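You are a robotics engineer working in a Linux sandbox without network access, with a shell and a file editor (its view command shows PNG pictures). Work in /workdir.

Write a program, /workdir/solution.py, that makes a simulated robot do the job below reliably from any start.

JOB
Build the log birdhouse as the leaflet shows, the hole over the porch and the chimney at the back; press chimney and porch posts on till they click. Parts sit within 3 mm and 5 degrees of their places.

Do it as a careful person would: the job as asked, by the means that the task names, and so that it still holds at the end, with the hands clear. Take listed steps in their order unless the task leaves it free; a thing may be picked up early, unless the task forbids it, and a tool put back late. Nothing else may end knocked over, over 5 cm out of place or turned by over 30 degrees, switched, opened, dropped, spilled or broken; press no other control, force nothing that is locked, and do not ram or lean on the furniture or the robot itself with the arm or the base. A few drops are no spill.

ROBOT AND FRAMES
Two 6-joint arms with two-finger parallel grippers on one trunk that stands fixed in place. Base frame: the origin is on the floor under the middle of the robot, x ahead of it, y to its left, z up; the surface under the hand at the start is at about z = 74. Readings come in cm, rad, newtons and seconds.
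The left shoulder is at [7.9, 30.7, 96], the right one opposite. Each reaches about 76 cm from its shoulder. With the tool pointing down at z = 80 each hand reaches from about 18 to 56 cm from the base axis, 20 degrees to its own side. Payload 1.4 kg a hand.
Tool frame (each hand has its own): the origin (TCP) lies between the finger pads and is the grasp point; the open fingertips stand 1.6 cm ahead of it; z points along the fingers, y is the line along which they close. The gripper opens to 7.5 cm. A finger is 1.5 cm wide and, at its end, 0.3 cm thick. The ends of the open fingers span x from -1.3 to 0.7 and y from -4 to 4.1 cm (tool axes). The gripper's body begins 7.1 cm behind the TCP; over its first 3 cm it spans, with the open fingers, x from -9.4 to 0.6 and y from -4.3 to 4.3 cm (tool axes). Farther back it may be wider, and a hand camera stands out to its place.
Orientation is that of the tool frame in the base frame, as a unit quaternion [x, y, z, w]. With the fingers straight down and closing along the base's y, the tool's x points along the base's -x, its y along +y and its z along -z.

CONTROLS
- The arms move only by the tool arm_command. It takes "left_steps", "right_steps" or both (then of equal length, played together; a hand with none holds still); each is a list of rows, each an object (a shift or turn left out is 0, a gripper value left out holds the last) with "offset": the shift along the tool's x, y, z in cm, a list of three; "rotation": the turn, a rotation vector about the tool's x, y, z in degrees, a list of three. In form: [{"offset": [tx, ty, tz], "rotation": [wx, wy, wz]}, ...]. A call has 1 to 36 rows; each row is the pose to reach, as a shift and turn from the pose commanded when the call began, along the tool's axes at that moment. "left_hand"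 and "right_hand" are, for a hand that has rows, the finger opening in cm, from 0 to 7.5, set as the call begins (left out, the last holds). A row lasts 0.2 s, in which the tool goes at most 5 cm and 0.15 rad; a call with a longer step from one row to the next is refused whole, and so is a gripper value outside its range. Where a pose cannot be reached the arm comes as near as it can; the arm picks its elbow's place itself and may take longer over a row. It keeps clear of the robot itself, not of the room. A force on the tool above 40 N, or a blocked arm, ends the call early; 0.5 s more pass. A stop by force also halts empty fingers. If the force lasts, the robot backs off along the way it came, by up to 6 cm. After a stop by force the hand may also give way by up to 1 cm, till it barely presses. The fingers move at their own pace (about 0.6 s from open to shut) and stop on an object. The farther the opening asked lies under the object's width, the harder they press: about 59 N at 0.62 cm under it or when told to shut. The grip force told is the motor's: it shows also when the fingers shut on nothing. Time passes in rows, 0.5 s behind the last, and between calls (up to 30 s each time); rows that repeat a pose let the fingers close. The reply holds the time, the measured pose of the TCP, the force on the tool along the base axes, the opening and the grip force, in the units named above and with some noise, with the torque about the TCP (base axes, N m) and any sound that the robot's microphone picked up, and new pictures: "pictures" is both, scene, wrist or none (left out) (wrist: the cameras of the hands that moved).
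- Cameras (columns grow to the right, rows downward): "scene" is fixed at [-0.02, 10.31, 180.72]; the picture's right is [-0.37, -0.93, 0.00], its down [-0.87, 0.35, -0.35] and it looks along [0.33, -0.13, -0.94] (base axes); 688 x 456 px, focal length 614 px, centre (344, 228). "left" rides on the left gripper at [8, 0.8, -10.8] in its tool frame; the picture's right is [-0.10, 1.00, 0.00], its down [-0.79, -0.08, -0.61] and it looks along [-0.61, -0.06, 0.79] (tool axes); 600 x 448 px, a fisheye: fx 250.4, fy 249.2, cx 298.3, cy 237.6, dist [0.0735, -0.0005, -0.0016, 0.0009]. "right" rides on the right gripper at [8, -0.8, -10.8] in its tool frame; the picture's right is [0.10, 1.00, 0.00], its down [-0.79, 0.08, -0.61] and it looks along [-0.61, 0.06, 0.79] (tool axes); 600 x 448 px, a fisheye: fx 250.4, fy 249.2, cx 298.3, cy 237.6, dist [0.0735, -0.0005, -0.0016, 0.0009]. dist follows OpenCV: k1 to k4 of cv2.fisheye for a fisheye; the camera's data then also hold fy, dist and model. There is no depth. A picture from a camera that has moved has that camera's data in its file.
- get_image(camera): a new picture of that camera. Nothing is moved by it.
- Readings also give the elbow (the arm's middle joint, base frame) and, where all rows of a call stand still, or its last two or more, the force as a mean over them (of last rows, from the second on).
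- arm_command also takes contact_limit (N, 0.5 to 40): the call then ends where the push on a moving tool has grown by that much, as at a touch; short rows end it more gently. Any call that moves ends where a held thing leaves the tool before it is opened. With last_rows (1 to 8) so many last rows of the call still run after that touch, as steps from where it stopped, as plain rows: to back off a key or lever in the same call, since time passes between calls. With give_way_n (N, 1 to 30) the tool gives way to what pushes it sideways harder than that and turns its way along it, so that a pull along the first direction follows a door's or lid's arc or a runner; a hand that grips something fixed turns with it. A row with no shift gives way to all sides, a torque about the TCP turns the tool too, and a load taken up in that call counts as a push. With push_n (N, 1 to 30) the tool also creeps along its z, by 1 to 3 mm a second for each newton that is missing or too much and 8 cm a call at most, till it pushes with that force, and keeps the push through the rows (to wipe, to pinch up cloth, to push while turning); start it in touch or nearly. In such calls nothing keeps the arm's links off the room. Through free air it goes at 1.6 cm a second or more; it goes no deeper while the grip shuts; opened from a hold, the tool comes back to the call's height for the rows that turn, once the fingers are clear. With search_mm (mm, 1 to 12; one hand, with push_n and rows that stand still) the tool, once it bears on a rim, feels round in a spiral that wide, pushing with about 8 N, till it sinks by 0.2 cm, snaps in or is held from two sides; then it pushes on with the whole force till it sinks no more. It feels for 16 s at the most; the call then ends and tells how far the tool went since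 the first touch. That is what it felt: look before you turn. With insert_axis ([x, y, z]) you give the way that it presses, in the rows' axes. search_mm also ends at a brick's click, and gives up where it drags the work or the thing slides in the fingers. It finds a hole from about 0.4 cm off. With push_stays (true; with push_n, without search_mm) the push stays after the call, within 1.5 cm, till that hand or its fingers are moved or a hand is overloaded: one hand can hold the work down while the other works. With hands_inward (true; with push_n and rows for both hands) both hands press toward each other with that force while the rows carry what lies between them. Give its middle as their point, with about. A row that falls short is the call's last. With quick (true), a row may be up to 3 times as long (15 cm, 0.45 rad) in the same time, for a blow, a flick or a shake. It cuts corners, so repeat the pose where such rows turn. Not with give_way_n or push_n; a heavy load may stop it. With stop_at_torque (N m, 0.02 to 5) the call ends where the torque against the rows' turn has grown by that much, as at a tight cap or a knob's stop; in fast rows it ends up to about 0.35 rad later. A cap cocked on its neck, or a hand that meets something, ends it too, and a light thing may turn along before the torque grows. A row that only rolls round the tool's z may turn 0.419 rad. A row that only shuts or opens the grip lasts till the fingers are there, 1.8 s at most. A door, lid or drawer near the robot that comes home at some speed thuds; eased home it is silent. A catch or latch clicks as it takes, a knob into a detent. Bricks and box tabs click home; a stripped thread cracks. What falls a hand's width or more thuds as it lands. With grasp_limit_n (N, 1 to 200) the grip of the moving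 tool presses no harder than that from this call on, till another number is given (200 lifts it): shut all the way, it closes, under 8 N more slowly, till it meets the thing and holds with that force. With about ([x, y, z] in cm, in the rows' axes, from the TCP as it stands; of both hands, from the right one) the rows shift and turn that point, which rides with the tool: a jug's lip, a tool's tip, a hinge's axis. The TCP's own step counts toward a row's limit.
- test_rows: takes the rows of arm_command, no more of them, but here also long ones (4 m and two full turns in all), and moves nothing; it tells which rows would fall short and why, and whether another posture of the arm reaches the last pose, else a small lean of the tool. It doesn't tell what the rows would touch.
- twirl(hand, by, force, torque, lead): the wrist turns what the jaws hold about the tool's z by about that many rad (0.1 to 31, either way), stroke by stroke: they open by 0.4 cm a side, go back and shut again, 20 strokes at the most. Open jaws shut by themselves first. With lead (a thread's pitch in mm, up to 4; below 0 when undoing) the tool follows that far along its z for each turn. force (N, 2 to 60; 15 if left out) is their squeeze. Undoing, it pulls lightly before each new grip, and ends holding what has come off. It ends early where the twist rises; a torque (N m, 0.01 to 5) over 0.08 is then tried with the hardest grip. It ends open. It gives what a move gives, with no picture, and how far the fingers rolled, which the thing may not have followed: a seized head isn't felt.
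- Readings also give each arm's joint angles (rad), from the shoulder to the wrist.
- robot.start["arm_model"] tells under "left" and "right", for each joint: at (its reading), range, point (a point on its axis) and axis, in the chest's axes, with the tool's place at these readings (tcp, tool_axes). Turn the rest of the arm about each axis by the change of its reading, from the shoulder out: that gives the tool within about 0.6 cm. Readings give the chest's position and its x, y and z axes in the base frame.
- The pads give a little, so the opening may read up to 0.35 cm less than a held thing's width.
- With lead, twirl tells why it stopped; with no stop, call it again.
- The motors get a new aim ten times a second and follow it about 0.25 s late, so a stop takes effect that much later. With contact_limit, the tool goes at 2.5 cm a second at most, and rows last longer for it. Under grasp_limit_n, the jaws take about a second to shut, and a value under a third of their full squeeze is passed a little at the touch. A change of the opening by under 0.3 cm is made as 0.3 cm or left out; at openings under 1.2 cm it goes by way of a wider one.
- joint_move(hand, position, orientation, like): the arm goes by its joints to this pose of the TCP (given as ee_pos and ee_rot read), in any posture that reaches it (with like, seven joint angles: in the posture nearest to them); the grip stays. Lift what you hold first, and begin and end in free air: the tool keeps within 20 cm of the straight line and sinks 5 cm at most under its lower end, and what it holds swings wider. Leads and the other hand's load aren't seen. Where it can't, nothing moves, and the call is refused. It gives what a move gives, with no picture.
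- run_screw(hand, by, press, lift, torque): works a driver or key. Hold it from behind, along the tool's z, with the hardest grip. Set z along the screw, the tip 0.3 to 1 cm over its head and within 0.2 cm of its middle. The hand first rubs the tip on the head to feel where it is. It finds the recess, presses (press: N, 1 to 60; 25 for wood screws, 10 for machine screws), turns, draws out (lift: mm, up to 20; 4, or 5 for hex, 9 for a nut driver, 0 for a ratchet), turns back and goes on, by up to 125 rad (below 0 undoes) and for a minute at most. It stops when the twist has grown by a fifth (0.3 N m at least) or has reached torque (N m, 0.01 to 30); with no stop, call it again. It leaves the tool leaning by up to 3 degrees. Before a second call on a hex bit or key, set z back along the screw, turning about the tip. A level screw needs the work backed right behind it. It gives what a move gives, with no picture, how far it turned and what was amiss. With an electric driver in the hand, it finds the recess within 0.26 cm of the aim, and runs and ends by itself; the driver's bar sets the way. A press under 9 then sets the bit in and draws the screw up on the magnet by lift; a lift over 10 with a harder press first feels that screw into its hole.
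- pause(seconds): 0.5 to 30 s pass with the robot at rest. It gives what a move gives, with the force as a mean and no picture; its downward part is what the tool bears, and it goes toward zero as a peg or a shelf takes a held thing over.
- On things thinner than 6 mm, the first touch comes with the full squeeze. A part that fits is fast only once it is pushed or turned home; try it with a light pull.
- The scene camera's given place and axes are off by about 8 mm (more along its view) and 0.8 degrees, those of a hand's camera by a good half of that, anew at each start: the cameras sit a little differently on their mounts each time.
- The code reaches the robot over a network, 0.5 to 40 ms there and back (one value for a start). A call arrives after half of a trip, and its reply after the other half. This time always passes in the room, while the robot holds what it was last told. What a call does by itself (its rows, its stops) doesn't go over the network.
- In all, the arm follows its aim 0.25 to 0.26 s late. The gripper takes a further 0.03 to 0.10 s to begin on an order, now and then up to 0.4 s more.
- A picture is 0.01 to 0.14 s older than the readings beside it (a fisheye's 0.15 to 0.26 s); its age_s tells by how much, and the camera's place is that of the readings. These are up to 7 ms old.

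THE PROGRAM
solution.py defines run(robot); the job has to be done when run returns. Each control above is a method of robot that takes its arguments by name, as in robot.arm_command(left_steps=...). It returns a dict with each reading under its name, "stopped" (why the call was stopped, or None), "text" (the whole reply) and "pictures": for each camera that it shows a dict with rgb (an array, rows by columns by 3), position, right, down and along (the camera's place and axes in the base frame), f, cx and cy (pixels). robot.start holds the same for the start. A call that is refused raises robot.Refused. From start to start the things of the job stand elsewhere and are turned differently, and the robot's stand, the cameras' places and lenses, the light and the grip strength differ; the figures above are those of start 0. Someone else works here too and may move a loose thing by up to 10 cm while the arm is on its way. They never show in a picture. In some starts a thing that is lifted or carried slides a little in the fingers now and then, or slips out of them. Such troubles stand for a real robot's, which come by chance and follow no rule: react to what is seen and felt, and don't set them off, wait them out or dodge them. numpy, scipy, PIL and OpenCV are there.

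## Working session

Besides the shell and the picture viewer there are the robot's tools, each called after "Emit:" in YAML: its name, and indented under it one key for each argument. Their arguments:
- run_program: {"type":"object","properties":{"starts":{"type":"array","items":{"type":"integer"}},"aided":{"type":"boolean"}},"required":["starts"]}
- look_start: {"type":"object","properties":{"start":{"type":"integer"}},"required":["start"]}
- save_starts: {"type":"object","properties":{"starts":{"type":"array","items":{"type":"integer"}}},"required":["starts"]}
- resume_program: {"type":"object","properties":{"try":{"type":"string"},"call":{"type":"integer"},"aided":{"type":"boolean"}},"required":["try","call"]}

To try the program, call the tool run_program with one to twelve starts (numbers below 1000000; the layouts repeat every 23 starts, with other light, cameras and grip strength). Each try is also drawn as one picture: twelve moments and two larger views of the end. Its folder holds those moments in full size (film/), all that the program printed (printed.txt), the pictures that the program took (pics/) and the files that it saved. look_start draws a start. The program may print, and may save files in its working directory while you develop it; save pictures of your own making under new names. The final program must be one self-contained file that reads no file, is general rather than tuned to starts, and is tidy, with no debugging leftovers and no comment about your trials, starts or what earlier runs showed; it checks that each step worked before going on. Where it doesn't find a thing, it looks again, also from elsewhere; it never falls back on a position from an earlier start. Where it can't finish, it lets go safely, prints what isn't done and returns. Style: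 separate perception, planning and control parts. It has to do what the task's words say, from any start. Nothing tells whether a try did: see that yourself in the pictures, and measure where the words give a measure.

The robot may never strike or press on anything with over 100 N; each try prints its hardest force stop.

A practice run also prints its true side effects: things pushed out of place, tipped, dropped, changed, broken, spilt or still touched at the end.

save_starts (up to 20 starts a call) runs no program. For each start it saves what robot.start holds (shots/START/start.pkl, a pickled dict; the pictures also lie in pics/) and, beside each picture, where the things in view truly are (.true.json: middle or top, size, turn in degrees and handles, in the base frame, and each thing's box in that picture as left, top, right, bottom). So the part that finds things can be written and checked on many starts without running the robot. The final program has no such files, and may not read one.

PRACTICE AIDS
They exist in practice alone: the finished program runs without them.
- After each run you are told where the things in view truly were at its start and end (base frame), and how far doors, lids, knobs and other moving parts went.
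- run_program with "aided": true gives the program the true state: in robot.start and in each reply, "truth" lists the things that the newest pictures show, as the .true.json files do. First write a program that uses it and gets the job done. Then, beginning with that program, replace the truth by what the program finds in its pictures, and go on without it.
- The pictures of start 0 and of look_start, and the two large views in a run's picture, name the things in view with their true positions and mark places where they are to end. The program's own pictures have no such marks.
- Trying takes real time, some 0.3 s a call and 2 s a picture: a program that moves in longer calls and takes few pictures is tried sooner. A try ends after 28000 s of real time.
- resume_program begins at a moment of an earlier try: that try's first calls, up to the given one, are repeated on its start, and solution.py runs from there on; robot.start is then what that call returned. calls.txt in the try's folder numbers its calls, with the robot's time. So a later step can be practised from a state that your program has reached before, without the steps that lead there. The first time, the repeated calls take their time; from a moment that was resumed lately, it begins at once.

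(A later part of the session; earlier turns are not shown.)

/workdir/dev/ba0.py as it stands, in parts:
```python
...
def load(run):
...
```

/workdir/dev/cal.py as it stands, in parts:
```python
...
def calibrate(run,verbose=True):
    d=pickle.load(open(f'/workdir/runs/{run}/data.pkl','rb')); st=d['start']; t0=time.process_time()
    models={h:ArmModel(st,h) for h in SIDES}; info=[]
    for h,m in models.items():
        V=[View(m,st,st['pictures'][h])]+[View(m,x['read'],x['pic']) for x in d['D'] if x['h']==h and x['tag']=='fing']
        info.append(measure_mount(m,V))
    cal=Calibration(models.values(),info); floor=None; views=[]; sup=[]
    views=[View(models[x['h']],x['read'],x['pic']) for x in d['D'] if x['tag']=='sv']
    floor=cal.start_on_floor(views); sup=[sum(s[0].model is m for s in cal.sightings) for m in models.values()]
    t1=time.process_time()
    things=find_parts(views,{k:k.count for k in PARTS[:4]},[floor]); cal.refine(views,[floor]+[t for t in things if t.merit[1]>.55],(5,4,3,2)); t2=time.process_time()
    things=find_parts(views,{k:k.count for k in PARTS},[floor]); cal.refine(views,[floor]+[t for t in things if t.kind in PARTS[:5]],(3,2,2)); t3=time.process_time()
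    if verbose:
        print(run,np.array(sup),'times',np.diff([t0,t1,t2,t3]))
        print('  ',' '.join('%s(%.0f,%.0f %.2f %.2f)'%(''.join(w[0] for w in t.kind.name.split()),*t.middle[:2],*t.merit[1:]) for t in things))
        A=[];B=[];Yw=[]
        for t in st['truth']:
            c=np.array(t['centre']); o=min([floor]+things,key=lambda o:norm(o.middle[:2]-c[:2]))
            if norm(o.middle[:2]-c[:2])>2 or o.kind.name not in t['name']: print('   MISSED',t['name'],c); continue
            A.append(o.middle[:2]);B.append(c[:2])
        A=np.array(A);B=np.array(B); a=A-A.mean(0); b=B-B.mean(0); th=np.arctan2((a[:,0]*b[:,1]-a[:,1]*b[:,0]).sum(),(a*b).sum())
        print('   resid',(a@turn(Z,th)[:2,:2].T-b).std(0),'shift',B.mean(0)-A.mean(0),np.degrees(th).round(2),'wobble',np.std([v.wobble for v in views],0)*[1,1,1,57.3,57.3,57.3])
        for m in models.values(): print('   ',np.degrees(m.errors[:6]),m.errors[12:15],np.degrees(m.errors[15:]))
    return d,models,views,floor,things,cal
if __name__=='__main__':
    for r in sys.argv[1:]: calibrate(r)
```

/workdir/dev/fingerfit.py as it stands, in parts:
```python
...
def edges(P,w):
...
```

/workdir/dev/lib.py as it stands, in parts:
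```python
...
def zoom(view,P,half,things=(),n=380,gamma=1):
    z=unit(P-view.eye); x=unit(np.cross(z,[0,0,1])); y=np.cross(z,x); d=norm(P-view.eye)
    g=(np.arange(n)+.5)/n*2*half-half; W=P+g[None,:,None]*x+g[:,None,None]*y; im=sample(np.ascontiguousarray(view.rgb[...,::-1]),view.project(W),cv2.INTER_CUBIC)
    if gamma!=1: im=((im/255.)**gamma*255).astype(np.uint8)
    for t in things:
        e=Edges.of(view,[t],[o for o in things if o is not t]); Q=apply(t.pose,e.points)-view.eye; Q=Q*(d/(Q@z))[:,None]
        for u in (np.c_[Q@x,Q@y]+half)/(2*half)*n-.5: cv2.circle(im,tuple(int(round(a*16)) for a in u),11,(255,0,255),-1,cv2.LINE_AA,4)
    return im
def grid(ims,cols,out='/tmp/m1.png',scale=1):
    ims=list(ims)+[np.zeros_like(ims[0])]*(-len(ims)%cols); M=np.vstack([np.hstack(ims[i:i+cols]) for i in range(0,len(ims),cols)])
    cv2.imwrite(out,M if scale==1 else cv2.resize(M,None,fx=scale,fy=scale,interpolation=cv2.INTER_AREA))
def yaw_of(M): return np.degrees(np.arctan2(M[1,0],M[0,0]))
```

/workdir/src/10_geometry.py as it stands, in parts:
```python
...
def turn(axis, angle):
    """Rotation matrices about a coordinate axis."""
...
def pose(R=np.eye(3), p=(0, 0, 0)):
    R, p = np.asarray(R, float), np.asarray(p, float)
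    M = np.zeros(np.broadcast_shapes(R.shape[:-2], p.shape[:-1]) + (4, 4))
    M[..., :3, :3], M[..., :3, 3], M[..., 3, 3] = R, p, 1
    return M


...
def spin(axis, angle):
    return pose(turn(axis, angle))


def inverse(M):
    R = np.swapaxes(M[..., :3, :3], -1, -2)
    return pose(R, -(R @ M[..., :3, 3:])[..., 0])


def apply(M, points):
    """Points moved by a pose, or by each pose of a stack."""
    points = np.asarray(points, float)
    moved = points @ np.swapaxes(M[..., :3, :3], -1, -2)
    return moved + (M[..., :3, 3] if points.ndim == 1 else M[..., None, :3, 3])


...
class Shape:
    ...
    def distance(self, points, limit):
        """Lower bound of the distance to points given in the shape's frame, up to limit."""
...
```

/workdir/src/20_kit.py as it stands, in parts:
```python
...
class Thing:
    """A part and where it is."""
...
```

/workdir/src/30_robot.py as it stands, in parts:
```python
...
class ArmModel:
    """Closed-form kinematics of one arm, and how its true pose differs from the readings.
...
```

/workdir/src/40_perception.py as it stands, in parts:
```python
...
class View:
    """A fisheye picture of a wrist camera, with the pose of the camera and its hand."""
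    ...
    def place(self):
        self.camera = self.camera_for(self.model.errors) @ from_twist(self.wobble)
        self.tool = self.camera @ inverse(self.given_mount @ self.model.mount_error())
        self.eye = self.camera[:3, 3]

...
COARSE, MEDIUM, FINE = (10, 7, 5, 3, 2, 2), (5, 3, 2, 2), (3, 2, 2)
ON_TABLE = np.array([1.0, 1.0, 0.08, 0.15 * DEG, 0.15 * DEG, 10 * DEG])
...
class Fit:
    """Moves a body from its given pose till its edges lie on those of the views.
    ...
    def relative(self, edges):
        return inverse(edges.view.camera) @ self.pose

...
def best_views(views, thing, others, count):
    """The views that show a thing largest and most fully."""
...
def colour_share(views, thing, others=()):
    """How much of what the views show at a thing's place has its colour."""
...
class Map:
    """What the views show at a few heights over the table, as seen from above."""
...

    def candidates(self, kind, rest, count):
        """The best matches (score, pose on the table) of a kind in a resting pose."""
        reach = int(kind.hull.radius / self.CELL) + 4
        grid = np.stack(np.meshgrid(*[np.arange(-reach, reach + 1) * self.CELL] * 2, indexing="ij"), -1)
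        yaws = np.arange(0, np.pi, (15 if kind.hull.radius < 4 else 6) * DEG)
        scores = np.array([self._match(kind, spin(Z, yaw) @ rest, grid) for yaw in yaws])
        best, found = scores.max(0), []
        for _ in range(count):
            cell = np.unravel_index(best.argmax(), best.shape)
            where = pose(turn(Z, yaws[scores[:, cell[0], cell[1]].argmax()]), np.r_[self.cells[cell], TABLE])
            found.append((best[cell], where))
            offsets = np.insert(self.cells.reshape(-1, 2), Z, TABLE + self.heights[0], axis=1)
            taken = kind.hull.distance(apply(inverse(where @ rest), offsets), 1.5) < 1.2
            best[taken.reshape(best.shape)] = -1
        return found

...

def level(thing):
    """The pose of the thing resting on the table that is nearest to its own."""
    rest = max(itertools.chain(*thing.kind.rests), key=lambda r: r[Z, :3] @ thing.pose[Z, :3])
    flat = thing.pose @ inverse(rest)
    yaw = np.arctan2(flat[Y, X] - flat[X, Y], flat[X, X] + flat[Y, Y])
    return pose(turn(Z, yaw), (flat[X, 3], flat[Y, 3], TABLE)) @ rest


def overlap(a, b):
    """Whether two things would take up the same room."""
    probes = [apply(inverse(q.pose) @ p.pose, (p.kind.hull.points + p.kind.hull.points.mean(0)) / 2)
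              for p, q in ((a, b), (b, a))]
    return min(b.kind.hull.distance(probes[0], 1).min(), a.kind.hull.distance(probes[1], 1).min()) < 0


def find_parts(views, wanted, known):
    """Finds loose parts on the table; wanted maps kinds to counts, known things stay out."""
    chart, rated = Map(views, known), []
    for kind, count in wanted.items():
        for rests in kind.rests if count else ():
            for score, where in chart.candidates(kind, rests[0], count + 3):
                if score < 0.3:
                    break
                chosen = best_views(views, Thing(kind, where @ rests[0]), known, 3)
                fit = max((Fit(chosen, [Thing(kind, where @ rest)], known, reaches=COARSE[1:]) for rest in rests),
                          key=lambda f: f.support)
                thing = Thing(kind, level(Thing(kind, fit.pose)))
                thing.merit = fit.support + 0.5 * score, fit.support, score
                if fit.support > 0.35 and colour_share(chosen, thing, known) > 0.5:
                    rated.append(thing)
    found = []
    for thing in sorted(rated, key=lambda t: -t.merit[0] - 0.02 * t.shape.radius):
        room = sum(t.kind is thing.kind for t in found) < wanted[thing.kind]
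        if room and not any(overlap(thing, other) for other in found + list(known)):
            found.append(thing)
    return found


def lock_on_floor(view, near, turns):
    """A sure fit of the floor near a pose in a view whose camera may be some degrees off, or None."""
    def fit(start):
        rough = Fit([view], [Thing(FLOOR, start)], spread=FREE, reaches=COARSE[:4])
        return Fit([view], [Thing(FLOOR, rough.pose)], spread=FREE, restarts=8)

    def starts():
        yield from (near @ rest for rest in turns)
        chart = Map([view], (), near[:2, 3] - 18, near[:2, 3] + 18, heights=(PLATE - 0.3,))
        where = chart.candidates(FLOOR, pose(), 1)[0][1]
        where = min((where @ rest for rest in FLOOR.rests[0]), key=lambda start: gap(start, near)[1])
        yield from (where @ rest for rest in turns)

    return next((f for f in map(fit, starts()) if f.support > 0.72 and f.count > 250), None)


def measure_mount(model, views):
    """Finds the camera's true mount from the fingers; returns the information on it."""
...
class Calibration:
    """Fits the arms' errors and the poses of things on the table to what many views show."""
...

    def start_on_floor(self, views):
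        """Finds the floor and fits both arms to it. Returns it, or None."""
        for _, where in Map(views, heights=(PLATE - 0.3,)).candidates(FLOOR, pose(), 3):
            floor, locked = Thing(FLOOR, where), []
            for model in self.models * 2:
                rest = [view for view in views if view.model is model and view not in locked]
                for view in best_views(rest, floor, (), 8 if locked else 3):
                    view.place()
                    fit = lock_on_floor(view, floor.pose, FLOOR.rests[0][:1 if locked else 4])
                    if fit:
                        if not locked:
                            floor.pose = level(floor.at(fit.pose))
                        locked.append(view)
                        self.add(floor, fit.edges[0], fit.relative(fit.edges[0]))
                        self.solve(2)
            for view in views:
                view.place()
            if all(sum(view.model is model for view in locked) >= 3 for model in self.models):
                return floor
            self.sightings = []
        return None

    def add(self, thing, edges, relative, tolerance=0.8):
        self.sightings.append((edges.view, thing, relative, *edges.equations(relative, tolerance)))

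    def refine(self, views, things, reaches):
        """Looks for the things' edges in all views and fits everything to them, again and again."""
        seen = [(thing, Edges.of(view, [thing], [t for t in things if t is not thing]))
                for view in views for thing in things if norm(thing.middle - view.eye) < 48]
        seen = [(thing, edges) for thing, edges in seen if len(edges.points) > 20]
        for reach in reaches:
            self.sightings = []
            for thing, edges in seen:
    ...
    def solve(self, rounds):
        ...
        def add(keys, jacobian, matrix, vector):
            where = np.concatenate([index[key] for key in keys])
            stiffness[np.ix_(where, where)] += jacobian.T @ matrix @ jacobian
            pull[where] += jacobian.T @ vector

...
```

```bash
cd /workdir/dev; cat > /tmp/a.py <<'E'
import sys; sys.path.insert(0,'/workdir/dev')
from lib import *
ims=[]
for run in('010_start2','010_start13'):
    d=pickle.load(open(f'/workdir/runs/{run}/data.pkl','rb')); st=d['start']; M={h:ArmModel(st,h) for h in SIDES}
    for h,m in M.items(): measure_mount(m,[View(m,st,st['pictures'][h])]+[View(m,x['read'],x['pic']) for x in d['D'] if x['h']==h and x['tag']=='fing'])
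    views=[View(M[x['h']],x['read'],x['pic']) for x in d['D'] if x['tag']=='sv']
    ch=Map(views,heights=(1.2,)); print([(round(s,2),w[:2,3],round(yaw_of(w))) for s,w in ch.candidates(FLOOR,pose(),3)])
    ims.append((ch.layers[0][::-1,::-1,[2,1,0]]*255).astype(np.uint8))
    for h in SIDES:
        ch=Map([v for v in views if v.model.side==h],heights=(1.2,)); print(h,[(round(s,2),w[:2,3],round(yaw_of(w))) for s,w in ch.candidates(FLOOR,pose(),3)])
        ims.append((ch.layers[0][::-1,::-1,[2,1,0]]*255).astype(np.uint8))
grid([cv2.resize(i,None,fx=1.8,fy=1.8) for i in ims],3)
E
python3 /tmp/a.py
```

```text
[(np.float32(0.79), array([ 79.6, -29.2]), 90), (np.float32(0.79), array([ 56.4, -36.4]), 0), (np.float32(0.76), array([79.6, -6. ]), 90)]
left [(np.float32(0.82), array([ 46.8, -12.8]), 0), (np.float32(0.75), array([ 79.6, -33.6]), 90), (np.float32(0.74), array([36. , 59.6]), 0)]
right [(np.float32(0.83), array([50. , -8.8]), 0), (np.float32(0.78), array([ 56.4, -36.4]), 0), (np.float32(0.78), array([ 79.6, -29.2]), 90)]
[(np.float32(0.73), array([ 57.2, -12.4]), 96), (np.float32(0.71), array([40.8, 58.8]), 12), (np.float32(0.71), array([ 62. , -38.4]), 12)]
left [(np.float32(0.71), array([40.8, 58.8]), 12), (np.float32(0.66), array([ 60. , -14.4]), 102), (np.float32(0.64), array([ 65.6, -42.4]), 108)]
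right [(np.float32(0.81), array([ 60.8, -11.6]), 0), (np.float32(0.71), array([44. , 59.2]), 0), (np.float32(0.7), array([ 62. , -38.4]), 12)]
```

View /tmp/m1.png

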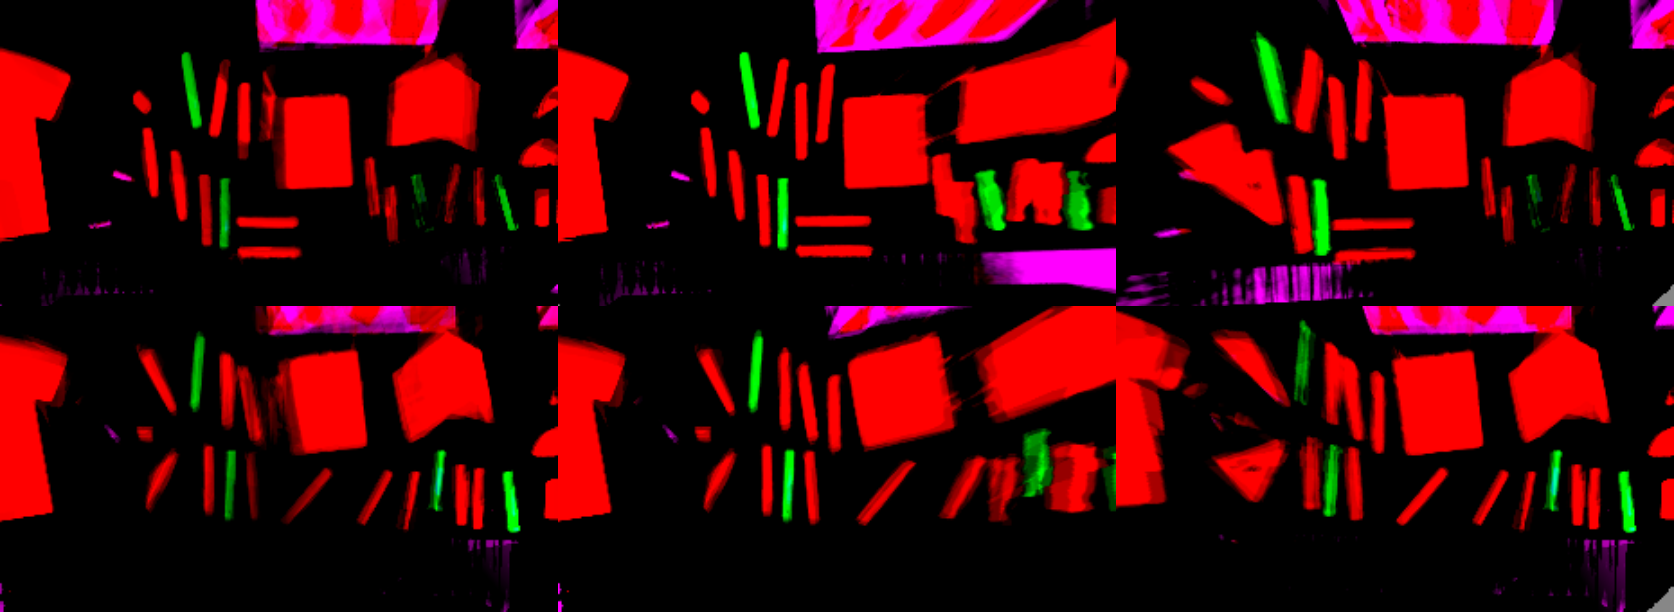

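```bash
cd /workdir/src; python3 - <<'E'
s=open('40_perception.py').read()
a=s.index('    def start_on_floor'); b=s.index('    def add(self, thing, edges')
s=s[:a]+'''    def start_on_floor(self, views):
        """Finds the floor with each arm and fits both arms to it. Returns it, or None."""
        floors = [self._lock_on([view for view in views if view.model is model]) for model in self.models]
        if None in floors:
            return None
        self.sightings = [(view, floors[0], *rest) for view, _, *rest in self.sightings]
        self.solve(4)
        for view in views:
            view.place()
        return floors[0]

    def _lock_on(self, views):
        chart, before = Map(views, heights=(PLATE - 0.3,)), list(self.sightings)
        for _, where in itertools.islice(chart.candidates(FLOOR, pose()), 3):
            floor, locked = Thing(FLOOR, where), []
            for view in best_views(views, floor, (), 4) + best_views(views, floor, (), len(views)):
                if view in locked or not locked and view not in best_views(views, floor, (), 4):
                    continue
                view.place()
                fit = lock_on_floor(view, floor.pose, FLOOR.rests[0][:1 if locked else 4])
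                if fit:
                    if not locked:
                        floor.pose = level(floor.at(fit.pose))
                    locked.append(view)
                    self.add(floor, fit.edges[0], fit.relative(fit.edges[0]))
                    self.solve(2)
            if len(locked) >= 3:
                return floor
            self.sightings = list(before)
        return None

'''+s[b:]
s=s.replace("where = chart.candidates(FLOOR, pose(), 1)[0][1]","where = next(chart.candidates(FLOOR, pose()))[1]")
a=s.index('    def candidates(self'); b=s.index('def level(')
s=s[:a]+'''    def candidates(self, kind, rest):
        """Yields the matches (score, pose on the table) of a kind in a resting pose, best first."""
        reach = int(kind.hull.radius / self.CELL) + 4
        grid = np.stack(np.meshgrid(*[np.arange(-reach, reach + 1) * self.CELL] * 2, indexing="ij"), -1)
        yaws = np.arange(0, np.pi, (15 if kind.hull.radius < 4 else 6) * DEG)
        scores = np.array([self._match(kind, spin(Z, yaw) @ rest, grid) for yaw in yaws])
        best = scores.max(0)
        while True:
            cell = np.unravel_index(best.argmax(), best.shape)
            where = pose(turn(Z, yaws[scores[:, cell[0], cell[1]].argmax()]), np.r_[self.cells[cell], TABLE])
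            yield best[cell], where
            best[self.under(Thing(kind, where @ rest), 1.2)] = -1

    def under(self, thing, margin):
        """Mask of the cells that a thing stands on."""
        points = np.insert(self.cells.reshape(-1, 2), Z, TABLE + self.heights[0], axis=1)
        near = thing.kind.hull.distance(apply(inverse(thing.pose), points), margin + 0.1) < margin
        return near.reshape(self.cells.shape[:2])

    def erase(self, thing):
        self.layers[0][self.under(thing, 0.4)] = 0

    def _match(self, kind, where, grid):
        distances = [kind.hull.distance(apply(inverse(where), np.insert(grid.reshape(-1, 2), Z, z, axis=1)), 3)
                     .reshape(grid.shape[:2]) for z in self.heights]
        inside = [(d < -0.1) / (np.array(distances) < -0.1).sum() for d in distances]
        around = [(d > 0.35) & (distances[0] < 1.1) for d in distances]
        shares = np.array([0.7, 0.2, 0.1][:len(self.heights)])
        score = 0
        for layer, body, ring, share in zip(self.layers, inside, around, shares / shares.sum()):
            for channel, kernel in ((kind.colour, body), (SOLID, -share * ring / ring.sum())):
                if kernel.any():
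                    score = score + cv2.filter2D(layer[..., channel], -1, kernel, borderType=cv2.BORDER_CONSTANT)
        return score


'''+s[b:]
a=s.index('def find_parts'); b=s.index('def lock_on_floor')
s=s[:a]+'''def find_parts(views, wanted, known):
    """Finds loose parts on the table, large ones first; wanted maps kinds to counts.

    Sure matches are taken at once; the others compete for what is still missing.
    """
    chart, found, doubtful = Map(views, known), [], []

    def missing(kind):
        return sum(thing.kind is kind for thing in found) < wanted[kind]

    def is_free(thing):
        return not any(overlap(thing, other) for other in found + list(known))

    for thing in known:
        chart.erase(thing)
    for kind in sorted(wanted, key=lambda k: -k.shape.radius):
        for rests in (r for r in kind.rests if missing(kind)):
            for score, where in itertools.islice(chart.candidates(kind, rests[0]), wanted[kind] + 5):
                if score < 0.3 or not missing(kind):
                    break
                thing = confirm(views, [Thing(kind, where @ rest) for rest in rests], found + list(known))
                thing.merit = thing.support + 0.5 * score
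                if thing.support > 0.8 and score > 0.6 and is_free(thing):
                    found.append(thing)
                    chart.erase(thing)
                elif thing.support > 0.45:
                    doubtful.append(thing)
    for thing in sorted(doubtful, key=lambda t: -t.merit):
        if missing(thing.kind) and is_free(thing):
            found.append(thing)
    return found


def confirm(views, guesses, others):
    """Fits each guess at one thing on the table and returns the best, with its support."""
    chosen = best_views(views, guesses[0], others, 3)
    spread = ON_TABLE * np.r_[0.7, 0.7, 1, 1, 1, 0.7]
    fits = [Fit(chosen, [guess], others, spread, COARSE[1:], restarts=3) for guess in guesses]
    best = max(fits, key=lambda fit: fit.support)
    thing = guesses[0].at(level(guesses[0].at(best.pose)))
    thing.support = best.support if colour_share(chosen, thing, others) > 0.5 else 0
    return thing


'''+s[b:]
open('40_perception.py','w').write(s)
s=open('../dev/cal.py').read()
s=s.replace("t.merit[1]>.55","t.support>.6").replace("%.2f %.2f)'","%.2f)'").replace("*t.merit[1:]","t.support").replace("for k in PARTS[:4]","for k in PARTS[:5]")
s=s.replace("        for m in models.values(): print('   ',np.degrees(m.errors[:6]),m.errors[12:15],np.degrees(m.errors[15:]))\n","        print('   ',*[np.r_[m.errors[12:15],np.degrees(m.errors[15:])] for m in models.values()])\n    pickle.dump(dict(errors={h:m.errors for h,m in models.items()},things=[(t.kind.name,t.pose) for t in [floor]+things],wobble=[v.wobble for v in views]),open(f'/workdir/runs/{run}/cal.pkl','wb'))\n")
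s=s.replace("if __name__","""def loadcal(run):
    d=pickle.load(open(f'/workdir/runs/{run}/data.pkl','rb')); st=d['start']; c=pickle.load(open(f'/workdir/runs/{run}/cal.pkl','rb')); models={h:ArmModel(st,h) for h in SIDES}
    for h in SIDES: models[h].errors=c['errors'][h]
    views=[View(models[x['h']],x['read'],x['pic']) for x in d['D'] if x['tag']=='sv']
    for v,w in zip(views,c['wobble']): v.wobble=w; v.place()
    K={k.name:k for k in PARTS+[FLOOR]}
    return d,models,views,[Thing(K[n],p) for n,p in c['things']]
if __name__""")
open('../dev/cal.py','w').write(s)
E
cd ../dev; cat > calall.sh <<'E'
export OMP_NUM_THREADS=1 OPENBLAS_NUM_THREADS=1; python3 cal.py 010_start0 010_start1 010_start2 010_start3 > /tmp/o1 2>&1 & python3 cal.py 010_start5 010_start10 010_start13 010_start20 > /tmp/o2 2>&1; wait; cat /tmp/o1 /tmp/o2
E
bash calall.sh
```

```text
010_start0 [ 9 10] times [5.8  5.49 9.78]
   g(26,26 0.94) g(49,25 0.94) lpl(28,9 0.92) lpl(27,2 0.95) lpl(27,21 0.89) lpl(47,15 0.95) lpl(47,11 0.92) lpl(47,7 0.90) lgl(29,15 0.95) lgl(46,21 0.89) spl(25,-11 0.93) spl(32,-26 0.98) spl(30,-40 0.94) sgl(27,-32 0.85) sgl(34,-45 0.96) c(60,31 0.80) spl(30,-37 0.79) pp(28,39 0.69) r(52,-40 0.72) pp(21,36 0.55)
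   resid [0.04 0.1 ] shift [ 0.22 -0.46] -0.79 wobble [0.03 0.03 0.03 0.05 0.06 0.07]
    [ 0.18  0.39 -0.09  0.16 -0.88  0.01  0.04  0.59  0.62] [-0.04 -0.42 -0.17 -0.29 -0.49  0.02  0.04  0.53  0.59]
010_start1 [9 8] times [16.46  5.34  8.89]
   g(41,31 0.92) g(53,36 0.94) lpl(38,24 0.97) lpl(36,11 0.96) lpl(57,23 0.91) lpl(35,1 0.92) lpl(56,12 0.96) lpl(57,15 0.93) lgl(38,17 0.95) lgl(59,29 0.83) spl(38,-22 0.89) spl(36,-32 0.84) spl(37,-40 0.96) spl(38,-17 0.93) sgl(38,-27 0.97) sgl(53,-38 0.88) pp(34,42 0.71) pp(71,36 0.66) c(57,41 0.69) r(57,-26 0.71)
   resid [0.04 0.08] shift [0.31 0.12] -0.04 wobble [0.03 0.03 0.04 0.06 0.05 0.07]
    [ 0.08 -0.01 -0.13  0.02 -0.91  0.    0.05  0.59  0.59] [ 0.05  0.    0.05 -0.1  -0.55 -0.    0.    0.63  0.76]
Traceback (most recent call last):
  File "/workdir/dev/cal.py", line 35, in <module>
    for r in sys.argv[1:]: calibrate(r)
                           ~~~~~~~~~^^^
  File "/workdir/dev/cal.py", line 12, in calibrate
    things=find_parts(views,{k:k.count for k in PARTS[:5]},[floor]); cal.refine(views,[floor]+[t for t in things if t.support>.6],(5,4,3,2)); t2=time.process_time()
  File "/workdir/src/40_perception.py", line 326, in find_parts
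    chart, found, doubtful = Map(views, known), [], []
                             ~~~^^^^^^^^^^^^^^
  File "/workdir/src/40_perception.py", line 250, in __init__
    masks = [self._mask(view, others) for view in views]
             ~~~~~~~~~~^^^^^^^^^^^^^^
  File "/workdir/src/40_perception.py", line 256, in _mask
    for piece in (apply(thing.pose, p) for thing in others for p in thing.shape.pieces):
                 ^^^^^^^^^^^^^^^^^^^^^^^^^^^^^^^^^^^^^^^^^^^^^^^^^^^^^^^^^^^^^^^^^^^^^^
  File "/workdir/src/40_perception.py", line 256, in <genexpr>
    for piece in (apply(thing.pose, p) for thing in others for p in thing.shape.pieces):
                                                                    ^^^^^^^^^^^
AttributeError: 'NoneType' object has no attribute 'shape'
010_start5 [9 9] times [5.67 5.62 9.12]
   g(44,26 0.94) g(64,28 0.96) lpl(38,20 0.89) lpl(40,11 0.95) lpl(41,7 0.93) lpl(61,9 0.92) lpl(62,16 0.91) lpl(66,-7 0.93) lgl(44,16 0.93) lgl(58,20 0.88) spl(38,-24 0.90) spl(35,-42 0.94) spl(35,-28 0.96) sgl(36,-47 0.93) c(55,36 0.84) spl(37,-36 0.79) sgl(38,-32 0.75) pp(34,33 0.66) r(59,-33 0.78) pp(28,1 0.59)
   resid [0.03 0.09] shift [-0.59  0.07] 0.72 wobble [0.04 0.03 0.03 0.05 0.06 0.07]
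    [-0.01 -0.2  -0.15 -0.39 -0.88  0.01  0.07  0.54  0.38] [ 0.18  0.2   0.1  -0.18 -0.45 -0.02  0.01  0.72  0.86]
010_start10 [8 8] times [7.39 6.02 7.8 ]
   g(52,34 0.95) g(35,32 0.93) lpl(36,26 0.95) lpl(51,12 0.94) lpl(34,16 0.94) lpl(33,10 0.90) lpl(51,21 0.87) lpl(52,17 0.91) lgl(54,28 0.88) lgl(34,21 0.84) spl(31,-20 0.88) spl(33,-9 0.91) spl(32,-39 0.87) sgl(32,-27 0.92) sgl(34,-46 0.93) c(42,46 0.86) spl(31,-31 0.76) r(54,-27 0.74) pp(24,18 0.57)
   resid [0.04 0.1 ] shift [-0.12 -0.94] -1.64 wobble [0.03 0.04 0.03 0.06 0.04 0.06]
    [ 0.23  0.06 -0.14  0.22 -0.83 -0.03  0.04  0.64  0.73] [-0.15 -0.05 -0.11 -0.19 -0.65  0.03  0.06  0.54  0.69]
Traceback (most recent call last):
  File "/workdir/dev/cal.py", line 35, in <module>
    for r in sys.argv[1:]: calibrate(r)
                           ~~~~~~~~~^^^
  File "/workdir/dev/cal.py", line 12, in calibrate
    things=find_parts(views,{k:k.count for k in PARTS[:5]},[floor]); cal.refine(views,[floor]+[t for t in things if t.support>.6],(5,4,3,2)); t2=time.process_time()
  File "/workdir/src/40_perception.py", line 326, in find_parts
    chart, found, doubtful = Map(views, known), [], []
                             ~~~^^^^^^^^^^^^^^
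  File "/workdir/src/40_perception.py", line 250, in __init__
    masks = [self._mask(view, others) for view in views]
             ~~~~~~~~~~^^^^^^^^^^^^^^
  File "/workdir/src/40_perception.py", line 256, in _mask
    for piece in (apply(thing.pose, p) for thing in others for p in thing.shape.pieces):
                 ^^^^^^^^^^^^^^^^^^^^^^^^^^^^^^^^^^^^^^^^^^^^^^^^^^^^^^^^^^^^^^^^^^^^^^
  File "/workdir/src/40_perception.py", line 256, in <genexpr>
    for piece in (apply(thing.pose, p) for thing in others for p in thing.shape.pieces):
                                                                    ^^^^^^^^^^^
AttributeError: 'NoneType' object has no attribute 'shape'
```

```bash
cd /workdir/dev; cat > /tmp/a.py <<'E'
import sys; sys.path.insert(0,'/workdir/dev')
import lib
from lib import *
ims=[]
old=lib.lock_on_floor
def dbg(view,near,turns):
    f=old(view,near,turns); i=views.index(view); print(i,len(turns),near[:2,3],round(yaw_of(near)),(round(f.support,2),f.count,f.pose[:3,3],round(yaw_of(f.pose))) if f else None)
    if len(ims)<8: ims.append(zoom(view,near[:3,3],22,[Thing(FLOOR,f.pose)] if f else []))
    return f
lib.lock_on_floor=dbg
for run in('010_start2',):
    d=pickle.load(open(f'/workdir/runs/{run}/data.pkl','rb')); st=d['start']; M={h:ArmModel(st,h) for h in SIDES}
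    info=[measure_mount(m,[View(m,st,st['pictures'][h])]+[View(m,x['read'],x['pic']) for x in d['D'] if x['h']==h and x['tag']=='fing']) for h,m in M.items()]
    views=[View(M[x['h']],x['read'],x['pic']) for x in d['D'] if x['tag']=='sv']
    Calibration(M.values(),info).start_on_floor(views)
grid(ims,4)
E
python3 /tmp/a.py | head -40
```

```text
4 4 [ 46.8 -12.8] 0 None
3 4 [ 46.8 -12.8] 0 None
7 4 [ 46.8 -12.8] 0 None
1 4 [ 46.8 -12.8] 0 None
4 4 [ 46.8 -12.8] 0 None
3 4 [ 46.8 -12.8] 0 None
7 4 [ 46.8 -12.8] 0 None
1 4 [ 46.8 -12.8] 0 None
4 4 [ 57.6 -37.6] 90 None
6 4 [ 57.6 -37.6] 90 None
7 4 [ 57.6 -37.6] 90 None
8 4 [ 57.6 -37.6] 90 None
4 4 [ 57.6 -37.6] 90 None
6 4 [ 57.6 -37.6] 90 None
7 4 [ 57.6 -37.6] 90 None
8 4 [ 57.6 -37.6] 90 None
10 4 [57.6 54.8] 66 None
7 4 [57.6 54.8] 66 None
6 4 [57.6 54.8] 66 None
4 4 [57.6 54.8] 66 None
10 4 [57.6 54.8] 66 None
7 4 [57.6 54.8] 66 None
6 4 [57.6 54.8] 66 None
4 4 [57.6 54.8] 66 None
12 4 [46.4 -9.2] 0 None
15 4 [46.4 -9.2] 0 None
14 4 [46.4 -9.2] 0 None
18 4 [46.4 -9.2] 0 None
12 4 [46.4 -9.2] 0 None
15 4 [46.4 -9.2] 0 None
14 4 [46.4 -9.2] 0 None
18 4 [46.4 -9.2] 0 None
18 4 [ 56.4 -36.4] 0 None
20 4 [ 56.4 -36.4] 0 None
21 4 [ 56.4 -36.4] 0 None
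17 4 [ 56.4 -36.4] 0 None
18 4 [ 56.4 -36.4] 0 None
20 4 [ 56.4 -36.4] 0 None
21 4 [ 56.4 -36.4] 0 None
17 4 [ 56.4 -36.4] 0 None
```

View /tmp/m1.png

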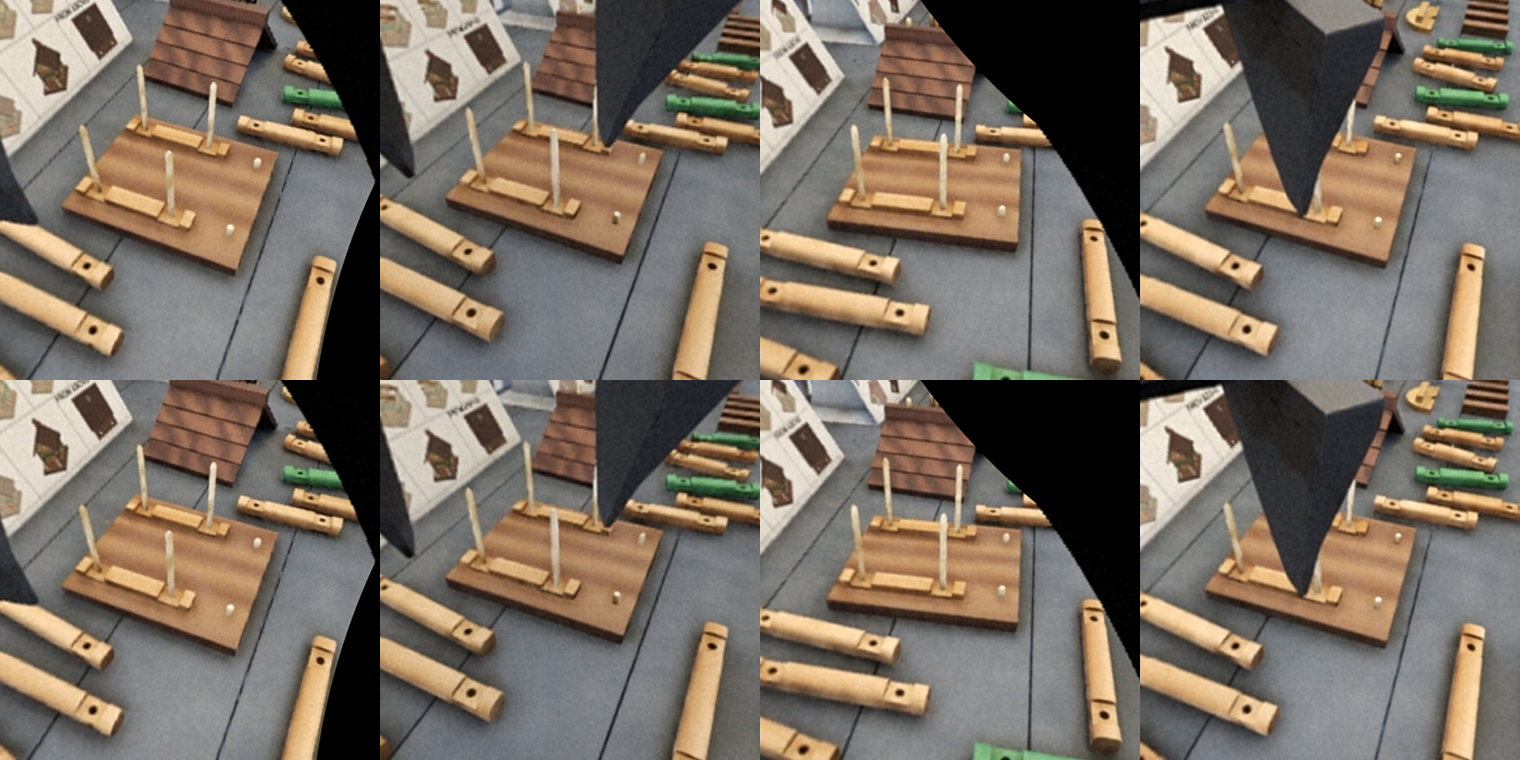

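```bash
cd /workdir/dev; cat > /tmp/a.py <<'E'
import sys,json; sys.path.insert(0,'/workdir/dev')
from lib import *
S={}
for k in range(23):
    for f in glob.glob(f'/workdir/shots/{k}/pics/*.true.json'):
        j=json.load(open(f)); j=j if isinstance(j,list) else [v for v in j.values() if isinstance(v,list)][0]
        for t in j: S.setdefault(t['name'],set()).add(tuple(t['size']))
print(S)
ims=[]
d=pickle.load(open(f'/workdir/runs/010_start2/data.pkl','rb')); st=d['start']; M={h:ArmModel(st,h) for h in SIDES}
info=[measure_mount(m,[View(m,st,st['pictures'][h])]+[View(m,x['read'],x['pic']) for x in d['D'] if x['h']==h and x['tag']=='fing']) for h,m in M.items()]
views=[View(M[x['h']],x['read'],x['pic']) for x in d['D'] if x['tag']=='sv']
for i,p in((4,(46.8,-12.8,74)),(7,(46.8,-12.8,74)),(15,(46.4,-9.2,74))):
    v=views[i]; near=pose(turn(Z,-np.pi/2),p); r=Fit([v],[Thing(FLOOR,near)],spread=FREE,reaches=COARSE[:4]); f=Fit([v],[Thing(FLOOR,r.pose)],spread=FREE,restarts=8); print(r.support,f.support,f.count)
    ims.append(zoom(v,f.pose[:3,3]+[0,0,3],14,[Thing(FLOOR,f.pose)],600))
grid(ims,3)
E
python3 /tmp/a.py | head -40
```

```text
{'birdhouse floor': {(17.0, 19.2, 10.8)}, 'long plain log': {(15.6, 2.0, 2.0)}, 'short plain log': {(13.0, 2.0, 2.0)}, 'short green log': {(13.0, 2.0, 2.0)}, 'long green log': {(15.6, 2.0, 2.0)}, 'gable with a hole': {(15.6, 1.6, 7.3)}}
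0.4650838552232909 0.49184622881971796 744
0.4706711844676997 0.6369215619582708 730
0.37989066389621273 0.38236925896382223 698
```

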